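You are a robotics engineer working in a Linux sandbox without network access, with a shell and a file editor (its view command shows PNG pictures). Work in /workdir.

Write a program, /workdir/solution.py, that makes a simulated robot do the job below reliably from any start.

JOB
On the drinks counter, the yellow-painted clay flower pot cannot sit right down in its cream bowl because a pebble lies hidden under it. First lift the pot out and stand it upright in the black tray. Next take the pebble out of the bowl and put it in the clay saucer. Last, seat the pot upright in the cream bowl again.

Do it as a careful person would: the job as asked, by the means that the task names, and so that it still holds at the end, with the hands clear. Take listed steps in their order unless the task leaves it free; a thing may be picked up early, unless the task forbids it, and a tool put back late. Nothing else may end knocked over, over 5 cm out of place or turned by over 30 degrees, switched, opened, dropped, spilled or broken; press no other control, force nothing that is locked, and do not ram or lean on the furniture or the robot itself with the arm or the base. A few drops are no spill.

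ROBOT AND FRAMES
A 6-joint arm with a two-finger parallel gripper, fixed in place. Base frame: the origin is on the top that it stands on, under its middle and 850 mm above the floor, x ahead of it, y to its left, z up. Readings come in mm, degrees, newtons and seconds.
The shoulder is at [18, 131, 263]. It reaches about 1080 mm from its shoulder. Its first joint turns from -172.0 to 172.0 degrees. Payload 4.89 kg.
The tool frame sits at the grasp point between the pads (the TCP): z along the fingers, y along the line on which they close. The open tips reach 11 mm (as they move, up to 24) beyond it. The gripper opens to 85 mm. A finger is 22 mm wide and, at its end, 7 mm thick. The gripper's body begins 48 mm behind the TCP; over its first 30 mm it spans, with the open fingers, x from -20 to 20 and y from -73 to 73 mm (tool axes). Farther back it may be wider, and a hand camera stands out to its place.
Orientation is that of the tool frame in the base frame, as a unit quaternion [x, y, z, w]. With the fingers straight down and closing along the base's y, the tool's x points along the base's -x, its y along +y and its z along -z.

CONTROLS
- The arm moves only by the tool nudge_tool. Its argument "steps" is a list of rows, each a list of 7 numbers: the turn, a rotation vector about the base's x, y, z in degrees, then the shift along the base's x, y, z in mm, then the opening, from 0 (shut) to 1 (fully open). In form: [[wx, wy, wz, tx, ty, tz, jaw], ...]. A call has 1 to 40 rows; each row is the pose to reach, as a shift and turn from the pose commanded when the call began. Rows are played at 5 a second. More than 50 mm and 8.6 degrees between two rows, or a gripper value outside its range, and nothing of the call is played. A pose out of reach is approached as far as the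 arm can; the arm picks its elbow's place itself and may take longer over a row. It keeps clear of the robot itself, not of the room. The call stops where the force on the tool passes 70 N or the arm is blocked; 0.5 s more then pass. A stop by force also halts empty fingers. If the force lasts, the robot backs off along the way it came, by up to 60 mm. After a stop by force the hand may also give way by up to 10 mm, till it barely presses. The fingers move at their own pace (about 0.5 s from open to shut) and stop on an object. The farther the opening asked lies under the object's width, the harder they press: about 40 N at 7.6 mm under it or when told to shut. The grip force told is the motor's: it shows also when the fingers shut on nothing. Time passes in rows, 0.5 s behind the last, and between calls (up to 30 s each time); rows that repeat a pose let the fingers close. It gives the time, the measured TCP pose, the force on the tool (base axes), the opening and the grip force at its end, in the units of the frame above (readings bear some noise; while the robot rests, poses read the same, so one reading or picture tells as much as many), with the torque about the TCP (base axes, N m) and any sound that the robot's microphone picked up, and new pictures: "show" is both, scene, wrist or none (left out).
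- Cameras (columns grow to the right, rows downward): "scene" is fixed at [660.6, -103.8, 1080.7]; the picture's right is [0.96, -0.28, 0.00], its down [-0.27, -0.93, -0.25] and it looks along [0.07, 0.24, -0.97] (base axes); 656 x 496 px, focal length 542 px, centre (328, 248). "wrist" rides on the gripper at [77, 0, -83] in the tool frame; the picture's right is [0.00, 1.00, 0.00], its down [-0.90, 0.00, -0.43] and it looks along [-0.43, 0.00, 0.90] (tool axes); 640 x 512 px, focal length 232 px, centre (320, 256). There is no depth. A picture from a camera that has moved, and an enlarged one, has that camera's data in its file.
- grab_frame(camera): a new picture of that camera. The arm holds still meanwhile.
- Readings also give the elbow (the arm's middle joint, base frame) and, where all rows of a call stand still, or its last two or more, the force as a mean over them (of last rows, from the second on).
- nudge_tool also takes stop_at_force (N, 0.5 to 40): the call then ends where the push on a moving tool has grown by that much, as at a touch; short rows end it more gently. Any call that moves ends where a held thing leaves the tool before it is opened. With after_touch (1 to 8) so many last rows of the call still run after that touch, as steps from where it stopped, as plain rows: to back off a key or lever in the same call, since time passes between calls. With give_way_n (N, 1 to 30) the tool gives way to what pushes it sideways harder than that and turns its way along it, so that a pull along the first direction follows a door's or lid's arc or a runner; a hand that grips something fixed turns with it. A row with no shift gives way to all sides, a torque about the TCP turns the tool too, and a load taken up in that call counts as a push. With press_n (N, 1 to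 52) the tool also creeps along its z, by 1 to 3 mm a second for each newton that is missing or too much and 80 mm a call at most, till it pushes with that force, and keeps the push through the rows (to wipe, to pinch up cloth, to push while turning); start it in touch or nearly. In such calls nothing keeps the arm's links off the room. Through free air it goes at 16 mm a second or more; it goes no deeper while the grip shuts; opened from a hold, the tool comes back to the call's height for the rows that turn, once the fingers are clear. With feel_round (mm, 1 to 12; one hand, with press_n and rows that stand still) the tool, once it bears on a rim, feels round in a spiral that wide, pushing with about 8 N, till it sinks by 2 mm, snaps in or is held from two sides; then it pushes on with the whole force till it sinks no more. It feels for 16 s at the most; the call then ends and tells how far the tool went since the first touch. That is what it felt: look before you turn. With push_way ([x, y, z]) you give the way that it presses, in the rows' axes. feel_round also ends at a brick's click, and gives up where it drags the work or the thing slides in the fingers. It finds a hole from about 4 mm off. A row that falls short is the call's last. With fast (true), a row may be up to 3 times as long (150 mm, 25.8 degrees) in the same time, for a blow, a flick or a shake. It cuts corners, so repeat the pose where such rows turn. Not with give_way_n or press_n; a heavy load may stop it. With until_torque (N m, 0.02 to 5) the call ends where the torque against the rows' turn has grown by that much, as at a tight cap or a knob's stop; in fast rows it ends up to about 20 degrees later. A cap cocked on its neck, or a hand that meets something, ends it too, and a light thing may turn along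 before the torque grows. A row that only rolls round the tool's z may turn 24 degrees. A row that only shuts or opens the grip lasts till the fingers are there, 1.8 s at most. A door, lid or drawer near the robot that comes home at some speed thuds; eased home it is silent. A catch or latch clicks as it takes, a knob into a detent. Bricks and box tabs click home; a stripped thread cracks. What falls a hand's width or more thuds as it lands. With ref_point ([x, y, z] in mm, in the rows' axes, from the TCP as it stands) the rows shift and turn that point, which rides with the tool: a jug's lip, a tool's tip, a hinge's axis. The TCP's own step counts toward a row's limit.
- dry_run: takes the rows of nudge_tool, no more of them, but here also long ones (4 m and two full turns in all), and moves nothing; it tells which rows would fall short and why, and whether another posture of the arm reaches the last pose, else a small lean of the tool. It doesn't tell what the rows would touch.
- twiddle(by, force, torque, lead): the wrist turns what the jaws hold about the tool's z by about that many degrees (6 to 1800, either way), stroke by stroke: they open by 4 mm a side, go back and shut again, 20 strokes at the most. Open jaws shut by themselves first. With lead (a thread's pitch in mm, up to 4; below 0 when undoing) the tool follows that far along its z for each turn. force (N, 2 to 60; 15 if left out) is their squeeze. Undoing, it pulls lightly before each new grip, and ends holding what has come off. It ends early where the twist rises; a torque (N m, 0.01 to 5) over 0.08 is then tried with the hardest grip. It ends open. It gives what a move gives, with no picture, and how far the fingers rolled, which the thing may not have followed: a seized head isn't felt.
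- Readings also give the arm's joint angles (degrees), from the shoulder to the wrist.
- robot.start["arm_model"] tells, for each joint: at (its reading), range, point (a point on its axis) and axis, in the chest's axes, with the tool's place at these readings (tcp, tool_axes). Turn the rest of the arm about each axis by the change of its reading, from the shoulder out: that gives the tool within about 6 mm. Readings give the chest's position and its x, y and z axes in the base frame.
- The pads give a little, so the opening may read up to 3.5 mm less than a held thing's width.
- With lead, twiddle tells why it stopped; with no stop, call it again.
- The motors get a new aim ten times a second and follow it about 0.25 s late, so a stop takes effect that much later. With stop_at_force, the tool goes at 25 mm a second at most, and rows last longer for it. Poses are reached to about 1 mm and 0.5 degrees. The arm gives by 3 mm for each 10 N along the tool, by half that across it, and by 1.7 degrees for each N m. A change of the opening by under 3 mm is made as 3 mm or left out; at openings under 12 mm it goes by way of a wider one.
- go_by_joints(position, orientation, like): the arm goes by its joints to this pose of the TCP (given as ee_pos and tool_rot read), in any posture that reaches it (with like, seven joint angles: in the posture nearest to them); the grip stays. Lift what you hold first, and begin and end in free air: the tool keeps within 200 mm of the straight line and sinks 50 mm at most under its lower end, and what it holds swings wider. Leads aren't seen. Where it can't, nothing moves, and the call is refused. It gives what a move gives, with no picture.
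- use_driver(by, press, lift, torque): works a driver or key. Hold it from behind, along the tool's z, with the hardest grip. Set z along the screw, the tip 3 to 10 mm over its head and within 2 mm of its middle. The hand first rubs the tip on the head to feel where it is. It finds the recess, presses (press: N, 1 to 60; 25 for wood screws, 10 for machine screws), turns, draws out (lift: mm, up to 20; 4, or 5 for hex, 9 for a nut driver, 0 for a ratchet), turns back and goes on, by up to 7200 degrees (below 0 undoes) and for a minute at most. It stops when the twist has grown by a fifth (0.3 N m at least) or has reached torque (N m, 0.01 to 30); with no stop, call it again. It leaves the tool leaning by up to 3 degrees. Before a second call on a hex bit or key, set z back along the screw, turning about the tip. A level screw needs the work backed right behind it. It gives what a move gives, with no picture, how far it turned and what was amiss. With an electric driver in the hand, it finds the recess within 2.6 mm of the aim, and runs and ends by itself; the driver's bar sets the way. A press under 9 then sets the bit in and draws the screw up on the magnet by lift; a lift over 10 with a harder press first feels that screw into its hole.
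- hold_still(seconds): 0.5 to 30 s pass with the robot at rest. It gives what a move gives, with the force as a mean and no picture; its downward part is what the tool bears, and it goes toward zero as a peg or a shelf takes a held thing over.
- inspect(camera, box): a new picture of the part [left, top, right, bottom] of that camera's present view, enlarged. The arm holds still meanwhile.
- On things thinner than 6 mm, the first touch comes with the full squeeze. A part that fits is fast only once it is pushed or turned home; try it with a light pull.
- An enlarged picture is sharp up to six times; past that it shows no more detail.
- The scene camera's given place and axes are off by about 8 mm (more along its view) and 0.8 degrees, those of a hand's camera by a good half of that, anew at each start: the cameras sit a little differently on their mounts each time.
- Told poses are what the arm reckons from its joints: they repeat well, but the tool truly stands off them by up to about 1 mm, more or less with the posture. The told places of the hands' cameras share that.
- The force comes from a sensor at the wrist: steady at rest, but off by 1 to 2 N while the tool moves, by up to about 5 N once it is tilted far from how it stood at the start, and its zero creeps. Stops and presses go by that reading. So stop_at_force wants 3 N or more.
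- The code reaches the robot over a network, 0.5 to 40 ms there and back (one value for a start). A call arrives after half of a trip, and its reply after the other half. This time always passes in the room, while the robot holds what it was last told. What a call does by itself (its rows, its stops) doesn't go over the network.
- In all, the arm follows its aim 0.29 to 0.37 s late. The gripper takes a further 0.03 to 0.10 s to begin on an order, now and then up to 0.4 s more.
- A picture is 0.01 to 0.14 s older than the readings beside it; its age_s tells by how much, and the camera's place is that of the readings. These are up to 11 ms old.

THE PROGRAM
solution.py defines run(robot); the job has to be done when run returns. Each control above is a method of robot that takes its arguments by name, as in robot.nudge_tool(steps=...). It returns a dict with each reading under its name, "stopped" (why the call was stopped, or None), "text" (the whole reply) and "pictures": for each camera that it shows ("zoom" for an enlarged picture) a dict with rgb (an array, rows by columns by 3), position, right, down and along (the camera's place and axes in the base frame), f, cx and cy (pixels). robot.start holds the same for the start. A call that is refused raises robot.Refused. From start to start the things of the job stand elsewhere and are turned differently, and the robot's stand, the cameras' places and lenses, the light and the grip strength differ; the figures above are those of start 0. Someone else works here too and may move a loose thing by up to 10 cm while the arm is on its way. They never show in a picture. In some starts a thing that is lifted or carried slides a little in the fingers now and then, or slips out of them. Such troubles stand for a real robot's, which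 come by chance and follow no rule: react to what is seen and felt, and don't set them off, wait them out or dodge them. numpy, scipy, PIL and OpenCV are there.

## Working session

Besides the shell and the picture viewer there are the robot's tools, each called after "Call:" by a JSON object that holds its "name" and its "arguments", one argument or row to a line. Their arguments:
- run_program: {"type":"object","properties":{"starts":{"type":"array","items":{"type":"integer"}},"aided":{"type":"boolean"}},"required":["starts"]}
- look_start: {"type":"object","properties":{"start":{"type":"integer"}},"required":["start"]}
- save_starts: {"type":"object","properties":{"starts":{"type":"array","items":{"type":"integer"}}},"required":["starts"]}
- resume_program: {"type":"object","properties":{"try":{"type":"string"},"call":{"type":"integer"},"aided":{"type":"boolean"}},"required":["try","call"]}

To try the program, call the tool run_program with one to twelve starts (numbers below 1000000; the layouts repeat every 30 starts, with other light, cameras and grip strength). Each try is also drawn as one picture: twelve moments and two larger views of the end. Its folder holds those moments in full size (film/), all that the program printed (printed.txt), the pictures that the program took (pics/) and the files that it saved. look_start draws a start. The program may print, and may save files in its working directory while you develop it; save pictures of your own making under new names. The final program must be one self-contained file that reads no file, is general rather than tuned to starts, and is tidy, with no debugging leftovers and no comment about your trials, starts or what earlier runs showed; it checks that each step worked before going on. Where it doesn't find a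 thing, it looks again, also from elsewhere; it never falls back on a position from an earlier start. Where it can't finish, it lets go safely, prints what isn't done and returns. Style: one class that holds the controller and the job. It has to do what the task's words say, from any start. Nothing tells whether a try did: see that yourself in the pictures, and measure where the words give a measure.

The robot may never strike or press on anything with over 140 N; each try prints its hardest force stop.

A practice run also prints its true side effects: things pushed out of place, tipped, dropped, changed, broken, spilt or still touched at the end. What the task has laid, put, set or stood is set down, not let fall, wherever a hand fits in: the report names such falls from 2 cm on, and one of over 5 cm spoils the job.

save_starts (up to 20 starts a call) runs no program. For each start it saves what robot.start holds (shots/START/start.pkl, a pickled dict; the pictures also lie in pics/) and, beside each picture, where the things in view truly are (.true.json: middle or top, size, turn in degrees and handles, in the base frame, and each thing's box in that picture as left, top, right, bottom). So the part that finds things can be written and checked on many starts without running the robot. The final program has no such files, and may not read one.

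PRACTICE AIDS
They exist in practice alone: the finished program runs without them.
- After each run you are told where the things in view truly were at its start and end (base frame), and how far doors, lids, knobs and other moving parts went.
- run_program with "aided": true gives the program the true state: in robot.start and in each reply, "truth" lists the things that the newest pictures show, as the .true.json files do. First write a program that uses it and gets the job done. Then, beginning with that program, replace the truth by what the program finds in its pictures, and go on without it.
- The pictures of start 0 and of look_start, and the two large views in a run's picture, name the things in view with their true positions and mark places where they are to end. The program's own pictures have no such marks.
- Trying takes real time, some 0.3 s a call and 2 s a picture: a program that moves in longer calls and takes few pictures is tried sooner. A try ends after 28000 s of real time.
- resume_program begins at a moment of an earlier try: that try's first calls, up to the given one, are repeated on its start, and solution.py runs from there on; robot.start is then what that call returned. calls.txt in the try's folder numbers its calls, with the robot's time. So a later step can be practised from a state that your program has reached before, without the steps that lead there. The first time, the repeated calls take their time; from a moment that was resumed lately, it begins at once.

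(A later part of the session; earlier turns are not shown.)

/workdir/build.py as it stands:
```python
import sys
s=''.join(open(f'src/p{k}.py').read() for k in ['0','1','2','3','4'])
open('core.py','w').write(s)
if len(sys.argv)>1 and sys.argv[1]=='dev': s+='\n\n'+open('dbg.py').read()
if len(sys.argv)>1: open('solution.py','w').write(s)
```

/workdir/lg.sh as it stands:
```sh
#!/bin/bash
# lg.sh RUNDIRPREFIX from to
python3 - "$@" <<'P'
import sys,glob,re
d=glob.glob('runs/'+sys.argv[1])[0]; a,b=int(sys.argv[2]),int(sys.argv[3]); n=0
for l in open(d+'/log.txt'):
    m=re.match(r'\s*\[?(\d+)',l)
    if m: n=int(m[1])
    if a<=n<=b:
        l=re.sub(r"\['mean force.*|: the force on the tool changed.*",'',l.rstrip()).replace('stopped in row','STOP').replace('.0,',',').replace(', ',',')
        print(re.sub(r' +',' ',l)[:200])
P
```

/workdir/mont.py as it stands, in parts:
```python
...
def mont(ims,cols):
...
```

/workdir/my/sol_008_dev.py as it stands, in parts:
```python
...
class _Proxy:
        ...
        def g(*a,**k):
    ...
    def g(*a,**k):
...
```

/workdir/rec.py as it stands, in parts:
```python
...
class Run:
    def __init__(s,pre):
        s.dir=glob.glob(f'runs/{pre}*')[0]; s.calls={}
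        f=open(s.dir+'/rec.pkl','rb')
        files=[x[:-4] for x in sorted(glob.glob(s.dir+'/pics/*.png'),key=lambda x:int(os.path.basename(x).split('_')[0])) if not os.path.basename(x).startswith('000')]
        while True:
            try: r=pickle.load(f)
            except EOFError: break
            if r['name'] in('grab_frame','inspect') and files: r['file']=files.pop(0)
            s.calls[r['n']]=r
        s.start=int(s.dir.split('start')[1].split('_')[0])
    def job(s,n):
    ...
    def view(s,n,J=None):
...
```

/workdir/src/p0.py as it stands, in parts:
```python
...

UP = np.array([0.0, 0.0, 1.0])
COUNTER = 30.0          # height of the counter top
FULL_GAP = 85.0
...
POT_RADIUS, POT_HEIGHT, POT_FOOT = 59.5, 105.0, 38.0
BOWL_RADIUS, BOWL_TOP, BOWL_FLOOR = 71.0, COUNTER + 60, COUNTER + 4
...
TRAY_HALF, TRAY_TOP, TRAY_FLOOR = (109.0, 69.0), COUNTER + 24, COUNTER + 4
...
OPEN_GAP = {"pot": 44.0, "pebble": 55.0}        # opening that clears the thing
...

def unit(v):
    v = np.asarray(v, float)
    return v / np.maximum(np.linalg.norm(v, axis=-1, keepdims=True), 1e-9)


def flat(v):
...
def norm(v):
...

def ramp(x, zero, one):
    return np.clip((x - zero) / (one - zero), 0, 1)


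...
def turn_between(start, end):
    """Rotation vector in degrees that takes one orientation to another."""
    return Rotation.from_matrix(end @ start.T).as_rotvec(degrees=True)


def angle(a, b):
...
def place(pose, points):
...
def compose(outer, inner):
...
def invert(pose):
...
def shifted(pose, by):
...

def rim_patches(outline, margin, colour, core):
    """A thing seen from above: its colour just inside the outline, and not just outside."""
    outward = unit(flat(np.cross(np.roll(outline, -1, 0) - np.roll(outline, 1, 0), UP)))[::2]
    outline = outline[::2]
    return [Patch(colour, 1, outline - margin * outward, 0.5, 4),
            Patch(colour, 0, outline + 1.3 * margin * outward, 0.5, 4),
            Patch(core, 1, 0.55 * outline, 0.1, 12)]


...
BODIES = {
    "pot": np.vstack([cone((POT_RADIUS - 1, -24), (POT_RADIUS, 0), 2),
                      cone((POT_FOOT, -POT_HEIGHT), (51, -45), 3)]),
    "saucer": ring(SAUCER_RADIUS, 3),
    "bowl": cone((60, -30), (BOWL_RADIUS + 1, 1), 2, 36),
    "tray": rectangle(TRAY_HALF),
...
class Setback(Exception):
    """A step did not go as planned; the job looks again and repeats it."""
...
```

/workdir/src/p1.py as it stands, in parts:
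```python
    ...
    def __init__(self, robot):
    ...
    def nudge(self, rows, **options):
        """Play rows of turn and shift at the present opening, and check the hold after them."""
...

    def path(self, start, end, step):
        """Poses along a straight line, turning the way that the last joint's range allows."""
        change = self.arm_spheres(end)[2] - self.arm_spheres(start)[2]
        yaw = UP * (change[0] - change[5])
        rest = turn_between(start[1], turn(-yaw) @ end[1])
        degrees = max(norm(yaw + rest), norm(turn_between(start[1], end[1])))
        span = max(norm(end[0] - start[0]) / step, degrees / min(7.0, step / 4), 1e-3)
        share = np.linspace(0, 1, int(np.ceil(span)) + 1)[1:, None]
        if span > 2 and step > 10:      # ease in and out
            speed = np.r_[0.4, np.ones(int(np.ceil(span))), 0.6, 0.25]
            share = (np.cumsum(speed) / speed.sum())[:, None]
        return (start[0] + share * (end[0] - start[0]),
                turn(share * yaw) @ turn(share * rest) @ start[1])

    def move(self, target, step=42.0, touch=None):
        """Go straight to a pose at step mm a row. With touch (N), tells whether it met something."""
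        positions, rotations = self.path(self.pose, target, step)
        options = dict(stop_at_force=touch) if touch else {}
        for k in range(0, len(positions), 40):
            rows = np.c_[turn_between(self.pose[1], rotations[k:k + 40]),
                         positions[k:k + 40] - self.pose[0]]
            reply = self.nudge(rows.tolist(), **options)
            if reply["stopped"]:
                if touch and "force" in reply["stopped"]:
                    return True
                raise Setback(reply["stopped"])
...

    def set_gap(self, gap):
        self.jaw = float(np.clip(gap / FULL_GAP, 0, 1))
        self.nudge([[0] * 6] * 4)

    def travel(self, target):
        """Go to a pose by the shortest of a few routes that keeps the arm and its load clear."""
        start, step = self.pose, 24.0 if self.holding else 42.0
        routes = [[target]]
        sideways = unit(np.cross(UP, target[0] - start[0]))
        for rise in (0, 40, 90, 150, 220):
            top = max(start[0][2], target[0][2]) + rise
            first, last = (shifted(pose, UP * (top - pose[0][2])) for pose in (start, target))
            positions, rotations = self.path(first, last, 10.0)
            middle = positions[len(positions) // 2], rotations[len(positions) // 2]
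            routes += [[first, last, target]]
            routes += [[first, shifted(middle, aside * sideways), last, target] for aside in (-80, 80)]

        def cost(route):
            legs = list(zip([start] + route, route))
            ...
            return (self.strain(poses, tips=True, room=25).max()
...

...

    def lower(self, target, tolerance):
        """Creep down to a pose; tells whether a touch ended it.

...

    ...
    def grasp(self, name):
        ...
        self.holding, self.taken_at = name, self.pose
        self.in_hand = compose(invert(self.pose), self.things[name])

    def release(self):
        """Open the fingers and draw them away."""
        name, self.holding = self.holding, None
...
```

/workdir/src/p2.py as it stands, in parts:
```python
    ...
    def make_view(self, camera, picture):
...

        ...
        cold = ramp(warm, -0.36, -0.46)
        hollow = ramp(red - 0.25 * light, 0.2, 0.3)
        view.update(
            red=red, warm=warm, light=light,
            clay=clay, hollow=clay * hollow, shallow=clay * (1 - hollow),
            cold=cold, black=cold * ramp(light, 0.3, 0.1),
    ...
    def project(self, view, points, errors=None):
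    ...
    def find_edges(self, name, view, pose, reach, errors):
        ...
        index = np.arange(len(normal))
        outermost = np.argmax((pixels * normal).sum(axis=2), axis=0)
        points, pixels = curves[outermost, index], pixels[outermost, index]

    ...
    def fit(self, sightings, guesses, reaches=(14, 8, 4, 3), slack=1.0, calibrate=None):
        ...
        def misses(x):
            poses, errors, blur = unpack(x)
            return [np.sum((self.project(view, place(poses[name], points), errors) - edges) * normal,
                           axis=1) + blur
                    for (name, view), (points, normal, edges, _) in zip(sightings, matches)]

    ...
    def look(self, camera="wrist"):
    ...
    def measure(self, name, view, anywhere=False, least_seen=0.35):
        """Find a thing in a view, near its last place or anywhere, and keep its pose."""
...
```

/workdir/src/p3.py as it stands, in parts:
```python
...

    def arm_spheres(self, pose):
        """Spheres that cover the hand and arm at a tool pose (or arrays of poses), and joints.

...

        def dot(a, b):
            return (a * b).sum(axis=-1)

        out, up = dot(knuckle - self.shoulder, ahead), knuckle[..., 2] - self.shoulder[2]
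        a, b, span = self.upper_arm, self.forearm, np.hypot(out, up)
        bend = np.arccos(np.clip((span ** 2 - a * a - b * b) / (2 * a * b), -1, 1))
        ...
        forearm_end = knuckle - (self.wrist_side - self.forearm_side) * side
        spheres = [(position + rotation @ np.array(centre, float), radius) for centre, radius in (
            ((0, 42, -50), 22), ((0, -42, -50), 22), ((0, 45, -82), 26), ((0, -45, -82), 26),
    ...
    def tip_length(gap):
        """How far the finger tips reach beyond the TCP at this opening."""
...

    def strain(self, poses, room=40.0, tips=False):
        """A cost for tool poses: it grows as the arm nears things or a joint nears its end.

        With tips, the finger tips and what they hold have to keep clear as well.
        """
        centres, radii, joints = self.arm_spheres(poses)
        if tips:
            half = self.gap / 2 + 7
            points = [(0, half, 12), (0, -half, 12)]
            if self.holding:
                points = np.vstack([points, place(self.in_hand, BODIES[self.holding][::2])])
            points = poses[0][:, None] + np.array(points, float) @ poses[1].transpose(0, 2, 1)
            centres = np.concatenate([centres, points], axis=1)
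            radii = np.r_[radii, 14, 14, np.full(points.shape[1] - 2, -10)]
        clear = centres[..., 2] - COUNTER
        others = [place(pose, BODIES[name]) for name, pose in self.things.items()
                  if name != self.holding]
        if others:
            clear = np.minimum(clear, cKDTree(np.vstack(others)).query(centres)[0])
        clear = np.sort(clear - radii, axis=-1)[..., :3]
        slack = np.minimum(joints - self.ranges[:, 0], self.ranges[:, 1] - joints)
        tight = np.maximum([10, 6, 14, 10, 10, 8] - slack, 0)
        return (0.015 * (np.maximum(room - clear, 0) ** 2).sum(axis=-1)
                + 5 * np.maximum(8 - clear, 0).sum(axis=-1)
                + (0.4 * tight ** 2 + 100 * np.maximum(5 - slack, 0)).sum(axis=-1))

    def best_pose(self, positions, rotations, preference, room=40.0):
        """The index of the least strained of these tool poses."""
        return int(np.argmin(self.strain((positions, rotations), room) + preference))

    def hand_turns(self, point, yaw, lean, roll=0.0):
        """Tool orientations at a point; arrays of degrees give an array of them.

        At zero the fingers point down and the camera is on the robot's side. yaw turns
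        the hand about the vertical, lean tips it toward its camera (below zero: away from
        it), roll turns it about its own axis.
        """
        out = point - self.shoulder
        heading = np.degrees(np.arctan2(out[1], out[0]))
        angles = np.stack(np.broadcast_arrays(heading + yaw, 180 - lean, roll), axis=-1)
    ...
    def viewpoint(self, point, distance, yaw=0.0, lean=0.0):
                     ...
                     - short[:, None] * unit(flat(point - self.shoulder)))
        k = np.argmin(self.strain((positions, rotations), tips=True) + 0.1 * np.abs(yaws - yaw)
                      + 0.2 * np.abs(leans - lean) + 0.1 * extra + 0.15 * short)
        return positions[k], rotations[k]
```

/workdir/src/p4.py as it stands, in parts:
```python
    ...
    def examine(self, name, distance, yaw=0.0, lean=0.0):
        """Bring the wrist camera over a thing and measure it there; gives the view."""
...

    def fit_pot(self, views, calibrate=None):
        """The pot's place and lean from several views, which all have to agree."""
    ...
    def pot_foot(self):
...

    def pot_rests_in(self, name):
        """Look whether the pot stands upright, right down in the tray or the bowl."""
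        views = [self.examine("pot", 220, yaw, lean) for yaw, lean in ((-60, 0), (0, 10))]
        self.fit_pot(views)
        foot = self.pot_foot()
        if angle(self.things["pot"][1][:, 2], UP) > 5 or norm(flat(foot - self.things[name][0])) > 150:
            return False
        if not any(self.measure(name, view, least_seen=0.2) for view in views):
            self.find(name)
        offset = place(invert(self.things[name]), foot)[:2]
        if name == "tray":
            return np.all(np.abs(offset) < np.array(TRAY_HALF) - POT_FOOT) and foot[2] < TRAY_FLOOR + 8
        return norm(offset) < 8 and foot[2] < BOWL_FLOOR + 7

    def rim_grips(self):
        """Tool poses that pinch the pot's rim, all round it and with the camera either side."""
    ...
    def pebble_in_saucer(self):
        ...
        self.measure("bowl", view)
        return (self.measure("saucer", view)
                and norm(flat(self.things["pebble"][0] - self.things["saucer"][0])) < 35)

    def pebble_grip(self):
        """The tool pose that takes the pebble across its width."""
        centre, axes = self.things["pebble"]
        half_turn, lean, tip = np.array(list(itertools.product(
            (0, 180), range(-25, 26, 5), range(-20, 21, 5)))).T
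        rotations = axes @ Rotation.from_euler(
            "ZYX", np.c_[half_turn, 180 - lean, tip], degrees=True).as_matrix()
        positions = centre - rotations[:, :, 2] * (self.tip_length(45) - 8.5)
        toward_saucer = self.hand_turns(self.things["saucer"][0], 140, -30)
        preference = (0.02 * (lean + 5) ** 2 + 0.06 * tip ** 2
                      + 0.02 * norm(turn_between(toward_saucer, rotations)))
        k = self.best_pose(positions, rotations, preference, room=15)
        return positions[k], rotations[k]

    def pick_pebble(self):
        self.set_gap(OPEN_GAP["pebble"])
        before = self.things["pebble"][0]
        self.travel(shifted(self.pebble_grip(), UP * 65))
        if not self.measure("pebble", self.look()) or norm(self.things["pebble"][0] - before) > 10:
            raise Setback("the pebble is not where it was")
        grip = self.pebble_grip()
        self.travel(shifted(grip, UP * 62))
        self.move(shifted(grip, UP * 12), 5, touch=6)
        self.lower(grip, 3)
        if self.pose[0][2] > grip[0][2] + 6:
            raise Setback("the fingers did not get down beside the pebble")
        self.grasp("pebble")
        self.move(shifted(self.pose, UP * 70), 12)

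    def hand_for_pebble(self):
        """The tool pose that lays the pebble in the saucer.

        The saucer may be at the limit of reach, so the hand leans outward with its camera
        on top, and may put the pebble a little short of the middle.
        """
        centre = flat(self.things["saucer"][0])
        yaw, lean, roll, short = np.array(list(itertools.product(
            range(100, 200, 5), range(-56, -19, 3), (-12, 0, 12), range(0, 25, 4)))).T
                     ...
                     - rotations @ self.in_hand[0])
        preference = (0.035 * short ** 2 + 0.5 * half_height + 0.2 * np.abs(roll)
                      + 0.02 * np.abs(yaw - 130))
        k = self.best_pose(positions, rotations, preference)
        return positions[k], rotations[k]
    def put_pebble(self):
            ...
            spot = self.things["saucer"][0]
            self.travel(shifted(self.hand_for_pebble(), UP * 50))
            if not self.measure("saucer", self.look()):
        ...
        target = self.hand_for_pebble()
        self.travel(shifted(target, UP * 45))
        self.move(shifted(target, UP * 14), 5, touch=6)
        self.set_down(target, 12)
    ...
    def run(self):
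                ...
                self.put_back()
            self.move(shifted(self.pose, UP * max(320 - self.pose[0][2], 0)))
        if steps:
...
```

```bash
cd /workdir && ./lg.sh 009_start0 41 72; echo; ./lg.sh 009_start2 43 62; grep -h "^5[01] \|^49 " runs/009_start0/calls.txt runs/009_start2/calls.txt | cut -c1-400; grep -l leant runs/009*/log.txt; cat runs/009_start0/printed.txt | head -5
```

```text
 [41] measure bowl w True [903.4 79.4 90.5] ERR [-1.6 0.4] tilt 0 yaw -92.0 ev0.97 s0.88a1.00
42 pebble_in_saucer>examine 73.9 [901.9,99,143.8] F [-0.4,0.3,0.6] gap 43.9 0.1 q [48,-98]
 [43] measure pebble w True [901.4 78.9 45.6] yaw 91 ERR [-2.6 -2.1 -0.4] tilt 0 yaw -90.0 s1.00a0.69 s1.00a0.85 s1.00a0.67 s1.00a0.40
 [43] measure bowl w True [903.2 79.2 91. ] ERR [-1.8 0.2] tilt 0 yaw -92.0 ev0.81,0.19 s0.79a1.00
 [43] measure saucer w True [1111.6 80.3 50.1] ERR [-2.4 -0.7] tilt 0 yaw 10.0 ev0.74,0.12 s0.62a0.97
44 pick_pebble>set_gap 75.9 [901.7,98.7,144.1] F [-0.4,0.1,0.2] gap 54.7 0.1 q [48,-98] 
45 pick_pebble 76.9 [901.2,80.5,124.7] F [0.5,0.1,0.1] gap 54.7 0.0 q [49,-93]
 [46] measure pebble w True [901.8 78.6 45.6] yaw -90 ERR [-2.2 -2.4 -0.4] tilt 0 yaw -90.0 s1.00a0.38 s1.00a0.85 s1.00a0.85 s1.00a0.67
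47 pick_pebble 78.1 [901.6,80.3,120.6] F [0,0,0.8] gap 54.7 0.1 q [49,-92]
48 pick_pebble 80.8 [902,79.7,71.4] F [-0.2,-0.2,-0.5] gap 54.7 0.0 q [50,-92]
49 pick_pebble>lower 83.3 [901.9,79.7,59.1] F [-0.4,-0.3,0.3] gap 54.7 0.1 q [51,-92]
50 pick_pebble>grasp>set_gap 85.0 [902,79.7,59.4] F [0.3,-0.5,1.1] gap 40.3 40.0 q [51,-92] 
51 pick_pebble 86.8 [901.8,79.7,109.6] F [0,0.1,-0.6] gap 12.0 0.1 q [49,-92] ['STOP 7: the held thing left the tool; the commanded pose is now the measured one']
!! Setback: the pebble slipped out of the fingers
52 back_off>set_gap 88.5 [901.8,79.7,109.8] F [-0.1,-0.2,-0.4] gap 43.9 0.1 q [49,-92] 
53 back_off 90.8 [901.9,82,179.7] F [0.6,0.4,-0.6] gap 43.9 0.0 q [45,-92]
54 pebble_in_saucer>examine 92.0 [898.1,115.4,189.0] F [0.7,0.2,-0.2] gap 43.9 0.0 q [44,-94]
 [55] measure pebble w True [889.3 73. 45.6] yaw -68 ERR [-3.7 -1. -0.4] tilt 0 yaw -73.0 s1.00a0.44 s1.00a0.67 s1.00a0.73 s1.00a1.00
56 pebble_in_saucer>examine 93.6 [887.4,93.1,144.2] F [0.3,0.1,0.0] gap 43.9 0.0 q [53,-98]
 [57] measure pebble w True [889.5 71.3 45.7] yaw -75 ERR [-3.5 -2.7 -0.3] tilt 0 yaw -73.0 s1.00a0.40 s1.00a0.44 s1.00a0.77 s1.00a1.00
 [57] measure bowl w True [903.6 78.9 91. ] ERR [-1.4 -0.1] tilt 0 yaw -92.0 ev0.85,0.19 s0.77a1.00
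 [57] measure saucer w True [1112.4 80.1 50.2] ERR [-1.6 -0.9] tilt 0 yaw 10.0 ev0.75,0.12,0.08 s0.58a0.96
58 pick_pebble>set_gap 95.8 [887.4,93.1,144.1] F [0.5,0.2,0.6] gap 55.2 0.2 q [53,-98] 
59 pick_pebble 97.8 [891.8,73,124.2] F [0.2,0.4,-0.4] gap 55.2 0.0 q [38,-106]
 [60] measure pebble w True [890.6 71.8 45.8] yaw 111 ERR [-2.4 -2.2 -0.2] tilt 0 yaw -73.0 s0.94a0.29 s1.00a0.62 s1.00a0.92 s1.00a0.96
61 pick_pebble 99.2 [891.7,72,121.5] F [0.5,0,-0.4] gap 54.7 0.0 q [45,-114]
62 pick_pebble 102.1 [891.3,72.2,70.9] F [0.4,0,-0.1] gap 54.7 0.1 q [48,-114]
63 pick_pebble>lower 103.7 [891.8,72.1,67.9] F [0.5,0.3,-0.1] gap 54.7 0.0 q [48,-114] ['STOP 5
64 pick_pebble>lower 105.2 [892.4,72.7,66.4] F [1.6,0.4,-0.2] gap 54.7 0.0 q [48,-114] ['STOP 5
65 pick_pebble>lower 106.6 [891.7,72.4,66.0] F [1.4,0.2,0.5] gap 54.7 0.0 q [48,-114] ['STOP 4
!! Setback: the fingers did not get down beside the pebble
66 back_off>set_gap 108.1 [891.7,72.4,66.1] F [0.7,0.1,0.1] gap 54.7 0.2 q [48,-114] 
67 back_off 110.4 [893.9,73.3,135.6] F [0.8,0,-0.7] gap 55.2 0.1 q [44,-114]
68 pebble_in_saucer>examine 112.5 [889.2,92,144.4] F [0.3,-0.6,-0.2] gap 55.2 0.1 q [52,-98]
 [69] measure pebble w True [888.6 70.7 45.7] yaw -75 ERR [-3.4 -2.3 -0.3] tilt 0 yaw -73.0 s1.00a0.29 s1.00a0.73 s1.00a0.88 s1.00a0.98
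 [69] measure bowl w True [902. 78.7 91. ] ERR [-1. -0.3] tilt 0 yaw -92.0 ev0.86 s0.77a1.00
 [69] measure saucer w True [1112.2 80.3 50.2] ERR [-1.8 -0.7] tilt 0 yaw 10.0 ev0.72,0.12 s0.58a0.96
70 pick_pebble>set_gap 114.3 [889.2,92.1,144.3] F [0.2,-0.6,-0.3] gap 54.7 0.1 q [52,-98] 
71 pick_pebble 116.2 [890.1,72.1,124.0] F [0.5,0,-0.7] gap 54.7 0.0 q [39,-106]
 [72] measure pebble w True [889.2 70.5 45.8] yaw -74 ERR [-2.8 -2.5 -0.2] tilt 0 yaw -73.0 s0.79a0.42 s0.77a0.43 s1.00a0.69 s1.00a0.98

43 pick_pebble 76.9 [774.3,-384.5,123.4] F [0.4,0.2,1.3] gap 54.9 0.1 q [58,-80]
 [44] measure pebble w True [ 773.3 -386. 45.6] yaw -135 ERR [-1.7 0. -0.4] tilt 0 yaw -135.0 s0.88a0.38 s1.00a0.65 s1.00a0.94 s1.00a0.90
45 pick_pebble 78.1 [773.8,-385.3,121.2] F [0,-0.6,1.2] gap 54.9 0.1 q [58,-82]
46 pick_pebble 80.9 [774.1,-384.9,71.1] F [0.3,0.3,0.5] gap 54.9 0.1 q [60,-82]
47 pick_pebble>lower 83.3 [774.4,-385.1,59.7] F [-0.4,-0.7,1.3] gap 54.9 0.0 q [60,-82]
48 pick_pebble>grasp>set_gap 85.1 [774.5,-385.2,59.9] F [-0.3,0.1,0.8] gap 40.8 27.9 q [60,-82] 
49 pick_pebble 87.0 [774.1,-385.1,120.9] F [0.6,-0.5,-0.5] gap 11.6 0.1 q [58,-82] ['STOP 8: the held thing left the tool; the commanded pose is now the measured one']
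!! Setback: the pebble slipped out of the fingers
50 back_off>set_gap 88.8 [774.1,-385.1,120.7] F [0.6,-0.7,-0.5] gap 44.5 0.0 q [58,-82] 
51 back_off 91.0 [775.6,-383.3,190.9] F [0.8,-0.4,-0.2] gap 44.5 0.0 q [54,-82]
52 pebble_in_saucer>examine 93.0 [791,-353.1,199.6] F [-0.4,-0.4,0.7] gap 44.5 0.0 q [55,-94]
 [53] measure pebble w True [ 770.2 -396.9 45.5] yaw -145 ERR [ 0.2 1.1 -0.5] tilt 0 yaw -136.0 s1.00a0.69 s1.00a0.88 s1.00a0.71 s1.00a0.71
54 pebble_in_saucer>examine 94.4 [787.7,-365.3,138.6] F [-0.5,0.4,1.0] gap 44.5 0.0 q [58,-94]
 [55] measure pebble w True [ 769.3 -397.1 45.5] yaw -134 ERR [-0.7 0.9 -0.5] tilt 0 yaw -136.0 s1.00a0.44 s1.00a0.56 s1.00a0.85 s1.00a0.88
 [55] measure bowl w True [ 773.2 -385.4 90.6] ERR [1.2 1.6] tilt 0 yaw -136.0 ev0.79,0.14 s0.75a1.00
 [55] measure saucer w True [ 915.4 -584.2 50.1] ERR [-1.6 2.8] tilt 0 yaw -18.0 ev0.56,0.12,0.10 s0.44a0.81
56 pick_pebble>set_gap 96.4 [787.7,-365.2,138.7] F [-0.3,-0.5,0.7] gap 55.6 0.1 q [58,-94] 
57 pick_pebble 98.3 [770.9,-395.3,124.0] F [0.1,0.2,0.9] gap 55.6 0.1 q [56,-81]
 [58] measure pebble w True [ 769.3 -397.2 45.5] yaw -134 ERR [-0.7 0.8 -0.5] tilt 0 yaw -136.0 s1.00a0.79 s1.00a0.40 s1.00a0.40 s1.00a0.98
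59 pick_pebble 99.6 [769.5,-395,121.4] F [0.2,-0.2,1.0] gap 55.6 0.0 q [64,-83]
60 pick_pebble 102.4 [769.9,-395.8,70.4] F [0.1,0.8,1.2] gap 55.6 0.1 q [65,-83]
61 pick_pebble>lower 104.7 [768.9,-395.4,59.2] F [0.2,-0.4,0.6] gap 55.6 0.0 q [66,-83]
62 pick_pebble>grasp>set_gap 106.3 [769,-395.3,59.7] F [0.6,0.3,2.1] gap 40.8 28.2 q [66,-83] 
49 83.3 s nudge_tool
50 85.0 s nudge_tool
51 86.8 s nudge_tool
49 87.0 s nudge_tool
50 88.8 s nudge_tool
51 91.0 s nudge_tool
runs/009_start7/log.txt
Setback: the pebble slipped out of the fingers
Setback: the fingers did not get down beside the pebble
Setback: the fingers did not get down beside the pebble
Setback: the fingers did not get down beside the pebble
Setback: the fingers did not get down beside the pebble
```

```bash
cd /workdir && cat > t9.py <<'E'
from rec import *
def clear(J,pose,K=None):
    c,r,q=J.arm_spheres(pose); d=cKDTree(place(K or J.things['kettle'],BODIES['kettle'])).query(c)[0]-r
    return d.min(),d.argmin()
if __name__=='__main__':
  R=Run('009_start7')
  for n in (56,62,64,65,66,68):
    J=R.job(n); print(n,clear(J,J.pose),clear(J,J.pose,(np.array([808,-210,30.]),np.eye(3))),J.strain((J.pose[0][None],J.pose[1][None]),15),angle(J.pose[1][:,2],-UP))
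  for s in (0,1,2,3,4,8,20,29):
    R=Run(f'009_start{s}'+'') if 0 else Run(glob.glob(f'runs/009_start{s}')[0][5:]+'/../009_start%d'%s) if 0 else None
  ims=[]
  R=Run('009_start7')
  for n in (60,):
    J=R.job(n); v=R.view(n); ims+=[v['rgb'][:,:,::-1]]+[np.dstack([v[k]*255]*3).astype(np.uint8) for k in('clay','hollow')]
  R=Run('009_start12')
  for n in (55,):
    J=R.job(n); v=R.view(n); ims+=[v['rgb'][:,:,::-1]]+[np.dstack([v[k]*255]*3).astype(np.uint8) for k in('clay','hollow')]
  cv2.imwrite('my/a.jpg',cv2.resize(mont(ims,3),None,fx=.75,fy=.75))
E
sed -i "s#s.dir=glob.glob(f'runs/{pre}\*')\[0\]#s.dir=sorted(glob.glob(f'runs/{pre}*'))[0]#" rec.py; python3 t9.py
```

```text
56 (np.float64(36.878112490185146), np.int64(20)) (np.float64(41.2059034324958), np.int64(20)) [0.] 34.85467600327617
62 (np.float64(17.67937565263098), np.int64(20)) (np.float64(19.91919201175523), np.int64(20)) [0.] 26.48232949795041
64 (np.float64(13.341715942097935), np.int64(20)) (np.float64(15.765968883076042), np.int64(20)) [0.] 27.18787485437627
65 (np.float64(-10.572902456886553), np.int64(20)) (np.float64(-6.353230763760166), np.int64(20)) [113.8] 27.555366532957184
66 (np.float64(-13.862309514692107), np.int64(20)) (np.float64(-9.792773659752775), np.int64(20)) [172.6] 26.373970149908875
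68 (np.float64(-14.44014581607275), np.int64(20)) (np.float64(-10.168712974742043), np.int64(20)) [175.2] 26.723649719971633
```

View /workdir/my/a.jpg

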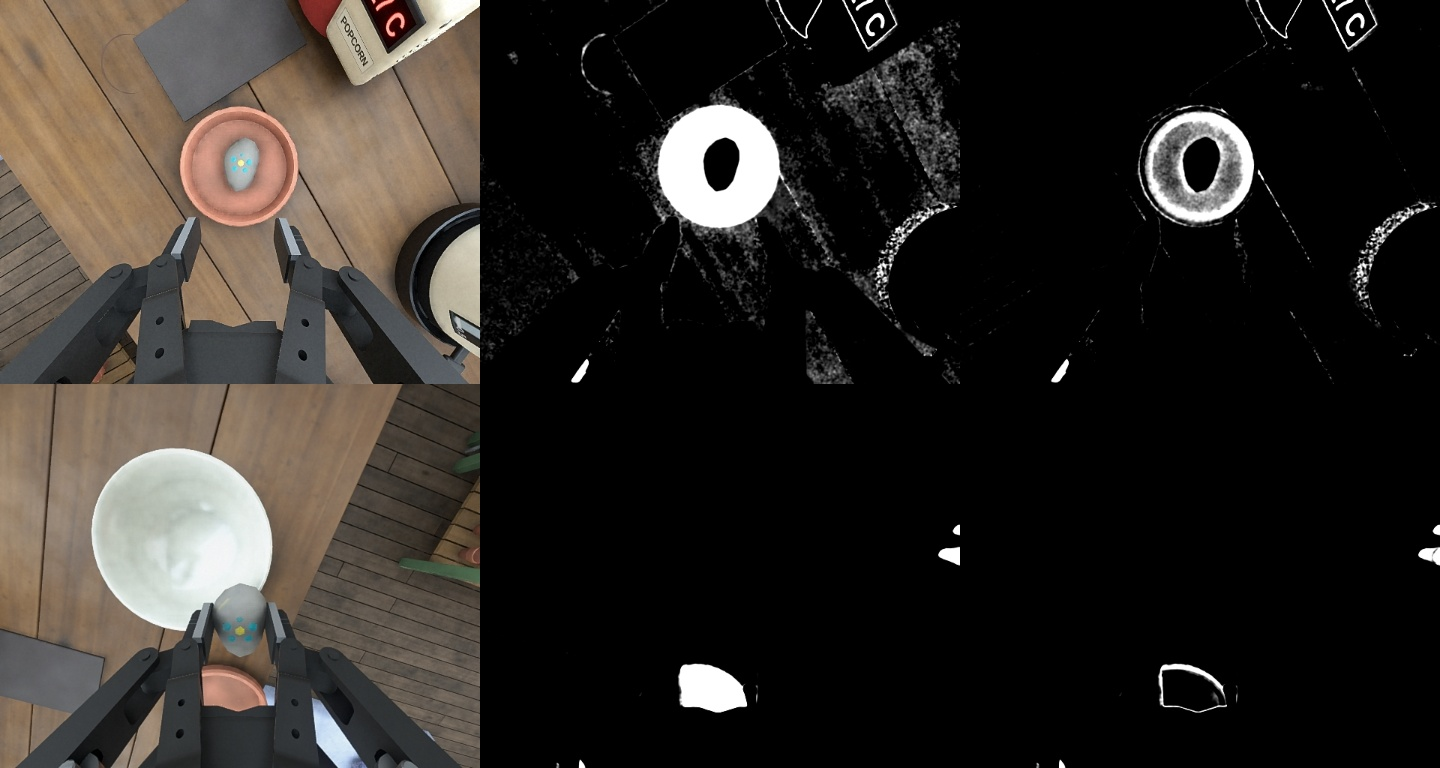

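```bash
cd /workdir && python3 - <<'E'
s=open('src/p0.py').read()
s=s.replace("end @ start.T).as_rotvec","end @ np.swapaxes(start, -1, -2)).as_rotvec")
s=s.replace('''def ramp(''','''def dot(a, b):
    return np.sum(a * b, axis=-1)


def ramp(''')
s=s.replace("UP = np.array([0.0, 0.0, 1.0])\n","AHEAD, LEFT, UP = np.eye(3)\n")
s=s.replace("\n\n\ndef unit","\nFORBIDDEN = 1e4         # cost of a pose that the arm must not take\n\n\ndef unit")
open('src/p0.py','w').write(s)

s=open('src/p3.py').read()
a=s.index("    def arm_spheres"); b=s.index("        spheres = [(position")
s=s[:a]+'''    def to_arm(self, pose):
        """A tool pose (or arrays of poses) in the arm's coordinates.

        These are the first joint's angle, the reach and height of the forearm's end, and
        three angles of the wrist. A line between two reachable poses stays reachable in them.
        """
        x, z = pose[1][..., 0], pose[1][..., 2]
        wrist = pose[0] - self.hand_length * z - self.shoulder
        aside = np.clip(self.wrist_side / norm(flat(wrist)), -1, 1)
        pan = np.arctan2(wrist[..., 1], wrist[..., 0]) - np.arcsin(aside)
        ahead = np.stack([np.cos(pan), np.sin(pan), 0 * pan], axis=-1)
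        side = np.cross(UP, ahead)
        link = unit(np.cross(z, side))
        knuckle = wrist - self.wrist_ahead * link
        return np.stack([pan, dot(knuckle, ahead), knuckle[..., 2],
                         np.arctan2(link[..., 2], dot(link, ahead)),
                         np.arccos(np.clip(dot(z, side), -1, 1)),
                         np.arctan2(-dot(np.cross(link, x), z), -dot(link, x))], axis=-1)

    def from_arm(self, arm):
        """The tool pose at these arm coordinates."""
        pan, out, up, pitch, cant, roll = np.moveaxis(arm[..., None], -2, 0)
        ahead = np.cos(pan) * AHEAD + np.sin(pan) * LEFT
        side = np.cross(UP, ahead)
        link = np.cos(pitch) * ahead + np.sin(pitch) * UP
        z = np.cos(cant) * side + np.sin(cant) * np.cross(side, link)
        x = -np.cos(roll) * link - np.sin(roll) * np.cross(z, link)
        return (self.shoulder + self.wrist_side * side + out * ahead + up * UP
                + self.wrist_ahead * link + self.hand_length * z,
                np.stack([x, np.cross(z, x), z], axis=-1))

    def arm_spheres(self, pose):
        """Spheres that cover the hand and arm at a tool pose (or arrays of poses), and joints.

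        Gives centres, radii and the six joint angles; an elbow angle under zero tells by
        how many mm the pose is out of reach.
        """
        position, rotation = pose
        pan, out, up, pitch, cant, roll = np.moveaxis(self.to_arm(pose)[..., None], -2, 0)
        a, b, span = self.upper_arm, self.forearm, np.hypot(out, up)
        bend = np.arccos(np.clip((span ** 2 - a * a - b * b) / (2 * a * b), -1, 1))
        lift = np.arctan2(out, up) - np.arctan2(b * np.sin(bend), a + b * np.cos(bend))
        joints = np.degrees(np.concatenate([pan, lift, bend, lift + bend + pitch, cant, roll], axis=-1))
        joints[..., 2:3] -= np.maximum(span - a - b, 0)

        ahead = np.cos(pan) * AHEAD + np.sin(pan) * LEFT
        side, z = np.cross(UP, ahead), rotation[..., 2]
        link = unit(np.cross(z, side))
        wrist = position - self.hand_length * z
        knuckle = wrist - self.wrist_ahead * link
        forearm_end = knuckle - (self.wrist_side - self.forearm_side) * side
        elbow = self.shoulder + self.forearm_side * side + a * (np.sin(lift) * ahead + np.cos(lift) * UP)
'''+s[b:]
a=s.index("    def strain"); b=s.index("    def hand_turns")
s=s[:a]+'''    def strain(self, poses, room=40.0, tips=False):
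        """A cost for tool poses: it grows as the arm nears things or a joint nears its end.

        With tips, the finger tips and what they hold have to keep clear as well.
        """
        centres, radii, joints = self.arm_spheres(poses)
        slack = np.minimum(joints - self.ranges[:, 0], self.ranges[:, 1] - joints)
        forbidden = slack.min(axis=-1) < 3
        if "kettle" in self.things:
            kettle = cKDTree(place(self.things["kettle"], BODIES["kettle"]))
            forbidden |= (kettle.query(centres, distance_upper_bound=60)[0] - radii).min(axis=-1) < 2
        if tips:
            half = self.gap / 2 + 7
            points = [(0, half, 12), (0, -half, 12)]
            if self.holding:
                points = np.vstack([points, place(self.in_hand, BODIES[self.holding][::2])])
            points = poses[0][:, None] + np.array(points, float) @ poses[1].transpose(0, 2, 1)
            centres = np.concatenate([centres, points], axis=1)
            radii = np.r_[radii, 14, 14, np.full(points.shape[1] - 2, -10)]
        clear = centres[..., 2] - COUNTER
        others = [place(pose, BODIES[name]) for name, pose in self.things.items()
                  if name != self.holding]
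        if others:
            tree = cKDTree(np.vstack(others))
            clear = np.minimum(clear, tree.query(centres, distance_upper_bound=room + 45)[0])
        clear = np.sort(clear - radii, axis=-1)[..., :3]
        tight = np.maximum([10, 6, 14, 10, 10, 8] - slack, 0)
        return (0.015 * (np.maximum(room - clear, 0) ** 2).sum(axis=-1)
                + 5 * np.maximum(8 - clear, 0).sum(axis=-1)
                + 0.5 * (tight ** 2).sum(axis=-1) + FORBIDDEN * forbidden)

    def best_pose(self, positions, rotations, preference, **options):
        """The index of the least strained of these tool poses."""
        cost = self.strain((positions, rotations), **options) + preference
        if cost.min() >= FORBIDDEN:
            raise Setback("the arm has no room there")
        return int(np.argmin(cost))

'''+s[b:]
s=s.replace('''        k = np.argmin(self.strain((positions, rotations), tips=True) + 0.1 * np.abs(yaws - yaw)
                      + 0.2 * np.abs(leans - lean) + 0.1 * extra + 0.15 * short)
''','''        preference = 0.1 * np.abs(yaws - yaw) + 0.2 * np.abs(leans - lean) + 0.1 * extra + 0.15 * short
        k = self.best_pose(positions, rotations, preference, tips=True)
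''')
open('src/p3.py','w').write(s)

s=open('src/p1.py').read()
a=s.index("    def path"); b=s.index("    def set_gap")
s=s[:a]+'''    def path(self, start, end, step):
        """Poses on the way between two, at most step mm apart; a fast way eases in and out."""
        first, last = self.to_arm(start), self.to_arm(end)
        positions, rotations = self.from_arm(np.linspace(first, last, 11))
        rows = 10 * max(norm(np.diff(positions, axis=0)).max() / step,
                        norm(turn_between(rotations[:-1], rotations[1:])).max() / min(7, step / 4))
        speed = np.ones(int(rows) + 1)
        if rows > 2 and step > 10:
            speed = np.r_[0.4, speed, 0.6, 0.25]
        return self.from_arm(first + (np.cumsum(speed) / speed.sum())[:, None] * (last - first))

    def move(self, target, step=42.0, touch=None):
        """Go to a pose at step mm a row. With touch (N), tells whether the hand met something."""
        positions, rotations = self.path(self.pose, target, step)
        options = dict(stop_at_force=touch) if touch else {}
        for part in np.array_split(np.arange(len(positions)), len(positions) // 25 + 1):
            rows = np.c_[turn_between(self.pose[1], rotations[part]), positions[part] - self.pose[0]]
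            stopped = self.nudge(rows.tolist(), **options)["stopped"]
            if stopped and touch and "force" in stopped:
                return True
            if stopped or not near(self.pose, (positions[part[-1]], rotations[part[-1]]), 8):
                raise Setback(stopped or "the arm fell short of its aim")
        return False

'''+s[b:]
a=s.index("    def travel"); b=s.index("    def lower")
s=s[:a]+'''    def raised(self, pose, height):
        """The pose at another height, drawn in as far as the arm's length demands."""
        arm = self.to_arm(shifted(pose, UP * (height - pose[0][2])))
        arm[1] = min(arm[1], np.sqrt(max((self.upper_arm + self.forearm - 7) ** 2 - arm[2] ** 2, 0)))
        return self.from_arm(arm)

    def travel(self, target):
        """Go to a pose by the shortest of a few routes that keeps the arm and its load clear."""
        start = self.pose
        routes = [[target]]
        for rise in (0, 40, 90, 150, 220):
            top = max(start[0][2], target[0][2]) + rise
            first, last = self.raised(start, top), self.raised(target, top)
            middle = (self.to_arm(first) + self.to_arm(last)) / 2
            routes += [[first, target], [first, last, target]]
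            routes += [[first, self.from_arm(middle + [pan, 0, 0, 0, 0, 0]), last, target]
                       for pan in (-0.1, 0.1)]

        def cost(route):
            legs = list(zip([start] + route, route))
            poses = [np.concatenate(part) for part in zip(*(self.path(a, b, 10.0) for a, b in legs))]
            strain = self.strain(poses, tips=True, room=25)
            return strain.max() + 0.02 * (strain.sum() + sum(norm(b[0] - a[0]) for a, b in legs))

        for pose in min(routes, key=cost):
            if not near(self.pose, pose, 1.5):
                self.move(pose, 24.0 if self.holding else 42.0)

'''+s[b:]
s=s.replace('''        self.in_hand = compose(invert(self.pose), self.things[name])
''','''        self.in_hand = compose(invert(self.pose), self.things[name])
        if name == "pebble":        # the fingers have centred it
            self.in_hand[0][1] = 0
''')
open('src/p1.py','w').write(s)
s=open('src/p0.py').read()
s=s.replace('''def rim_patches''','''def near(a, b, mm):
    """Whether two poses agree to so many mm and half as many degrees."""
    return norm(a[0] - b[0]) < mm and norm(turn_between(a[1], b[1])) < mm / 2


def rim_patches''')
open('src/p0.py','w').write(s)

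s=open('src/p2.py').read()
s=s.replace('''        hollow = ramp(red - 0.25 * light, 0.2, 0.3)
''','''        # From afar pot and saucer differ only in that the pot's inside is a deeper red.
        deep = ramp(red - 0.25 * light, 0.2, 0.3)
        hollow, shallow = (clay * deep, clay * (1 - deep)) if camera == "scene" else (clay, clay)
''').replace("hollow=clay * hollow, shallow=clay * (1 - hollow),","hollow=hollow, shallow=shallow,")
s=s.replace('''            red=red, warm=warm, light=light,
''','')
s=s.replace("np.sum((self.project(view, place(poses[name], points), errors) - edges) * normal,\n                           axis=1) + blur","dot(self.project(view, place(poses[name], points), errors) - edges, normal) + blur")
s=s.replace("np.argmax((pixels * normal).sum(axis=2), axis=0)","np.argmax(dot(pixels, normal), axis=0)")
open('src/p2.py','w').write(s)

s=open('src/p4.py').read()
a=s.index("    def pot_rests_in"); b=s.index("    def rim_grips")
s=s[:a]+'''    def pot_rests_in(self, name):
        """Look whether the pot stands upright, right down in the tray or the bowl."""
        views = [self.examine("pot", 220, yaw, lean) for yaw, lean in ((-60, 0), (0, 10))]
        self.fit_pot(views)
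        if angle(self.things["pot"][1][:, 2], UP) > 5:
            return False
        foot = self.pot_foot()
        offset = self.offset_in(name, foot, views)
        if name == "tray":
            return np.all(np.abs(offset) < np.array(TRAY_HALF) - POT_FOOT) and foot[2] < TRAY_FLOOR + 8
        return norm(offset) < 8 and foot[2] < BOWL_FLOOR + 7

'''+s[b:]
s=s.replace('''    def fit_pot(''','''    def offset_in(self, name, point, views):
        """How far a point is from the middle of a vessel, which is measured anew if it is near."""
        if (norm(flat(point - self.things[name][0])) < 160
                and not any(self.measure(name, view, least_seen=0.2) for view in views)):
            self.examine(name, 300, 90, -20)
        return place(invert(self.things[name]), point)[:2]

    def fit_pot(''')
s=s.replace('''        return (self.measure("saucer", view)
                and norm(flat(self.things["pebble"][0] - self.things["saucer"][0])) < 35)
''','''        return norm(self.offset_in("saucer", self.things["pebble"][0], [view])) < 35
''')
a=s.index("    def pebble_grip"); b=s.index("    def hand_for_pebble")
s=s[:a]+'''    def pebble_grip(self):
        """The tool pose that takes the pebble across its width, the tips just off its bed."""
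        centre, axes = self.things["pebble"]
        yaw, lean, tip = np.array(list(itertools.product(
            (0, 180, -12, 12, 168, 192), range(-45, 46, 5), range(-20, 21, 5)))).T
        rotations = axes @ Rotation.from_euler(
            "ZYX", np.c_[yaw, 180 - lean, tip], degrees=True).as_matrix()
        drop = np.abs(rotations[:, 2])
        depth = np.maximum((10 - 11 * drop[:, 0] - 24 * drop[:, 1]) / drop[:, 2], 4)
        positions = centre - rotations[:, :, 2] * (self.tip_length(45) - depth[:, None])
        roll = np.degrees(self.to_arm((positions, rotations))[:, 5])
        preference = (0.02 * (lean + 5) ** 2 + 0.06 * tip ** 2 + 15 * (yaw % 180 > 0)
                      + 0.05 * np.abs(roll + 130))
        k = self.best_pose(positions, rotations, preference, room=15)
        return positions[k], rotations[k]

    def pick_pebble(self):
        self.set_gap(OPEN_GAP["pebble"])
        before = self.things["pebble"][0]
        self.travel(shifted(self.pebble_grip(), UP * 65))
        if not self.measure("pebble", self.look()) or norm(self.things["pebble"][0] - before) > 10:
            raise Setback("the pebble is not where it was")
        grip = self.pebble_grip()
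        self.travel(shifted(grip, UP * 62))
        self.move(shifted(grip, UP * 14), 5, touch=6)
        to_middle = flat(self.things["bowl"][0] - self.things["pebble"][0])
        if norm(to_middle) < 45:        # the last of the way follows the bowl's sloping wall
            closing = unit(flat(grip[1][:, 1]))
            across = to_middle @ closing
            grip = shifted(grip, closing * (across - np.clip(across, -3, 3)))
        self.lower(grip, 3)
        if self.pose[0][2] > grip[0][2] + 7:
            raise Setback("the fingers did not get down beside the pebble")
        self.grasp("pebble")
        self.move(self.raised(self.pose, self.pose[0][2] + 70), 12)

'''+s[b:]
s=s.replace("self.travel(shifted(self.hand_for_pebble(), UP * 50))","self.travel(shifted(self.hand_for_pebble(), UP * 35))")
s=s.replace("        self.travel(shifted(target, UP * 45))\n","        self.travel(shifted(target, UP * 32))\n")
s=s.replace("self.move(shifted(self.pose, UP * max(320 - self.pose[0][2], 0)))","self.travel(self.raised(self.pose, max(self.pose[0][2], 320)))")
open('src/p4.py','w').write(s)
E
python3 build.py dev && cat > t10.py <<'E'
from t9 import *
import time
for s in (0,1,3,6,7,11,12,20,29):
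    R=Run(f'009_start{s}/'[:-1]) if 0 else Run.__new__(Run); 
    import rec; g=rec.glob.glob; rec.glob.glob=lambda p:g(p[:-1]) if p.endswith(f'start{s}*') else g(p); R.__init__(f'009_start{s}'); rec.glob.glob=g
    n=next(n for n,r in R.calls.items() if r['who'].startswith('pick_pebble>grasp'))
    J=R.job(n); J.gap=55; t=time.time(); g=J.pebble_grip(); J.pose=g; J.holding='pebble'; J.in_hand=compose(invert(g),J.things['pebble']); J.gap=41
    p=J.hand_for_pebble(); q=J.from_arm(J.to_arm(p)); assert near(p,q,.01)
    J.pose=J.raised(g,g[0][2]+70); legs=[]
    def mv(tg,step):
        P=J.path(J.pose,tg,step); legs.append(f'{tg[0]} n{len(P[0])} minz{P[0][:,2].min():.0f} st{J.strain(P,25,True).max():.0f}'); J.pose=tg
    J.move=mv; J.travel(shifted(p,UP*35))
    print(s,J.arm_spheres(g)[2][2:],J.arm_spheres(p)[2][2:],'lean %.0f'%angle(p[1][:,2],-UP),'clear %.0f %.0f'%(clear(J,g)[0],clear(J,p)[0]),legs,'%.1fs'%(time.time()-t))
E
sed -i "s#s.dir=sorted(glob.glob(f'runs/{pre}\*'))\[0\]#s.dir=f'runs/{pre}' if os.path.isdir(f'runs/{pre}') else sorted(glob.glob(f'runs/{pre}*'))[0]#" rec.py; sed -i '/Run.__new__/d; s/^    import rec; g=.*/    R=Run(f"009_start{s}")/' t10.py; python3 t10.py
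```

```text
0 [ 50.9 113.9  95.  -92.1] [ 16.9 139.6  77.7 163.8] lean 38 clear 90 37 ['[901.8  79.8 168.6] n2 minz149 st0', '[1099.9   79.1  168.6] n48 minz157 st0', '[1099.9   79.1  101.9] n6 minz102 st0'] 0.2s
1 [ 63.9 120.3  95.  -89.5] [  17.3  133.3   97.6 -167.7] lean 32 clear 74 77 ['[849.3 133.3 168.5] n2 minz148 st0', '[1074.3  122.   168.5] n17 minz161 st0', '[1074.3  122.   100.6] n6 minz101 st0'] 0.2s
3 [ 76.8 126.9  95.  -90.1] [ 19.4 127.1  83.9 167.3] lean 26 clear 98 84 ['[797.2 129.4 168.6] n2 minz149 st0', '[1049.7  207.6   99.3] n47 minz99 st0'] 0.2s
6 [ 61.9 119.2  95.  -89. ] [ 17.6 122.6  84.6 167.1] lean 23 clear 60 80 ['[866.3  48.6 218.5] n7 minz135 st0', '[1054.9  134.2   98.6] n46 minz99 st0'] 0.2s
7 [ 95.  136.4  95.  -92.2] [  15.3  130.4  110.4 -147.9] lean 35 clear 142 37 ['[717.2  79.4 168.5] n2 minz149 st0', '[1066.9  -23.5  101.3] n20 minz101 st0'] 0.2s
11 [ 55.5 116.2  95.  -91.9] [ 17.3 139.8  77.7 163.8] lean 38 clear 87 41 ['[887.   77.9 168.6] n2 minz149 st0', '[1099.3   77.2  101.9] n48 minz102 st1'] 0.2s
12 [ 56.2 117.   95.  -95.6] [ 17.7 132.7  79.5 162.8] lean 32 clear 84 114 ['[ 672.7 -559.8  168.5] n2 minz149 st0', '[ 867.3 -637.1  168.5] n47 minz160 st0', '[ 867.3 -637.1  100.6] n6 minz101 st0'] 0.2s
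20 [ 81.8 129.6  95.  -90.6] [  21.7  128.1  124.9 -126.6] lean 41 clear 120 35 ['[781.6  79.4 168.5] n2 minz149 st0', '[1027.5  -78.5  102.5] n18 minz103 st0'] 0.2s
29 [ 58.7 117.7  95.  -89.9] [  13.8  143.4  117.6 -150.8] lean 47 clear 115 21 ['[869.4 125.4 168.5] n2 minz149 st0', '[1077.5  -67.6  103.6] n18 minz104 st0'] 0.2s
```

```bash
cd /workdir && python3 - <<'E'
s=open('src/p4.py').read()
s=s.replace('''        preference = (0.035 * short ** 2 + 0.5 * half_height + 0.2 * np.abs(roll)
                      + 0.02 * np.abs(yaw - 130))
''','''        wrist_turn = np.degrees(self.to_arm((positions, rotations))[:, 5] - self.to_arm(self.pose)[5])
        preference = (0.035 * short ** 2 + 0.5 * half_height + 0.2 * np.abs(roll)
                      + 0.05 * np.abs(wrist_turn))
''')
open('src/p4.py','w').write(s)
E
python3 build.py dev; sed -i "s/'lean %.0f'%angle(p\[1\]\[:,2\],-UP)/'lean %.0f'%angle(p[1][:,2],-UP),'short',flat(place(p,J.in_hand[0])-J.things['saucer'][0])[:2]/" t10.py; python3 t10.py
```

```text
0 [ 50.9 113.9  95.  -92.1] [  14.7  140.4   92.  -165.5] lean 38 short [-3.9  0.8] clear 90 77 ['[901.8  79.8 168.6] n2 minz149 st0', '[1099.7   81.9  168.6] n17 minz158 st0', '[1099.7   81.9  101.7] n6 minz102 st0'] 0.2s
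1 [ 63.9 120.3  95.  -89.5] [  17.3  133.3   97.6 -167.7] lean 32 short [0. 0.] clear 74 77 ['[849.3 133.3 168.5] n2 minz148 st0', '[1074.3  122.   168.5] n17 minz161 st0', '[1074.3  122.   100.6] n6 minz101 st0'] 0.2s
3 [ 76.8 126.9  95.  -90.1] [  16.8  128.6   99.5 -162.5] lean 29 short [0. 0.] clear 98 136 ['[797.2 129.4 168.6] n2 minz149 st0', '[1049.   210.7   99.9] n17 minz100 st1'] 0.2s
6 [ 61.9 119.2  95.  -89. ] [  16.8  125.1   98.4 -162.3] lean 26 short [0. 0.] clear 60 127 ['[866.3  48.6 218.5] n7 minz135 st0', '[1054.4  137.    99.3] n17 minz99 st0'] 0.2s
7 [ 95.  136.4  95.  -92.2] [  15.3  130.4  110.4 -147.9] lean 35 short [0. 0.] clear 142 37 ['[717.2  79.4 168.5] n2 minz149 st0', '[1066.9  -23.5  101.3] n20 minz101 st0'] 0.2s
11 [ 55.5 116.2  95.  -91.9] [  15.2  140.6   92.  -165.5] lean 38 short [-3.9  0.8] clear 87 81 ['[887.   77.9 168.6] n2 minz149 st0', '[1099.1   79.9  168.6] n17 minz158 st0', '[1099.1   79.9  101.7] n6 minz102 st0'] 0.2s
12 [ 56.2 117.   95.  -95.6] [  17.   136.8   98.3 -167.9] lean 35 short [0. 0.] clear 84 167 ['[ 672.7 -559.8  168.5] n2 minz149 st0', '[ 869.4 -634.   168.5] n17 minz160 st0', '[ 869.4 -634.   101.3] n6 minz101 st0'] 0.2s
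20 [ 81.8 129.6  95.  -90.6] [  21.7  128.1  124.9 -126.6] lean 41 short [0. 0.] clear 120 35 ['[781.6  79.4 168.5] n2 minz149 st0', '[1027.5  -78.5  102.5] n18 minz103 st0'] 0.2s
29 [ 58.7 117.7  95.  -89.9] [  13.8  143.4  117.6 -150.8] lean 47 short [-15.    5.6] clear 115 21 ['[869.4 125.4 168.5] n2 minz149 st0', '[1077.5  -67.6  103.6] n18 minz104 st0'] 0.2s
```

```bash
cd /workdir && python3 - <<'E'
s=open('src/p1.py').read()
s=s.replace('''        return self.from_arm(first + (np.cumsum(speed) / speed.sum())[:, None] * (last - first))
''','''        share = np.cumsum(speed) / speed.sum()
        positions, rotations = self.from_arm(first + share[:, None] * (last - first))
        positions[:, 2] = start[0][2] + share * (end[0][2] - start[0][2])
        return positions, rotations
''')
s=s.replace("for rise in (0, 40, 90, 150, 220):","for rise in (0, 15, 40, 90, 150, 220):")
open('src/p1.py','w').write(s)
E
python3 build.py dev; python3 t10.py | cut -d'r' -f3-
```

```text
 90 77 ['[901.8  79.8 143.6] n1 minz144 st0', '[1099.7   81.9  143.6] n17 minz144 st0', '[1099.7   81.9  101.7] n2 minz102 st0'] 0.2s
 74 77 ['[849.3 133.3 168.5] n2 minz148 st0', '[1074.3  122.   100.6] n17 minz101 st0'] 0.2s
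 98 136 ['[797.2 129.4 168.6] n2 minz149 st0', '[1049.   210.7   99.9] n17 minz100 st0'] 0.2s
 60 127 ['[866.3  48.6 143.5] n1 minz143 st0', '[1054.4  137.   143.5] n17 minz143 st0', '[1054.4  137.    99.3] n2 minz99 st0'] 0.2s
 142 37 ['[717.2  79.4 168.5] n2 minz149 st0', '[1066.9  -23.5  101.3] n20 minz101 st0'] 0.2s
 87 81 ['[887.   77.9 143.6] n1 minz144 st0', '[1099.1   79.9  143.6] n17 minz144 st0', '[1099.1   79.9  101.7] n2 minz102 st0'] 0.2s
 84 167 ['[ 672.7 -559.8  143.5] n1 minz144 st0', '[ 869.4 -634.   143.5] n17 minz144 st0', '[ 869.4 -634.   101.3] n2 minz101 st0'] 0.2s
 120 35 ['[781.6  79.4 168.5] n2 minz149 st0', '[1027.5  -78.5  102.5] n18 minz103 st0'] 0.2s
 115 21 ['[869.4 125.4 168.5] n2 minz149 st0', '[1077.5  -67.6  103.6] n18 minz104 st0'] 0.2s
```

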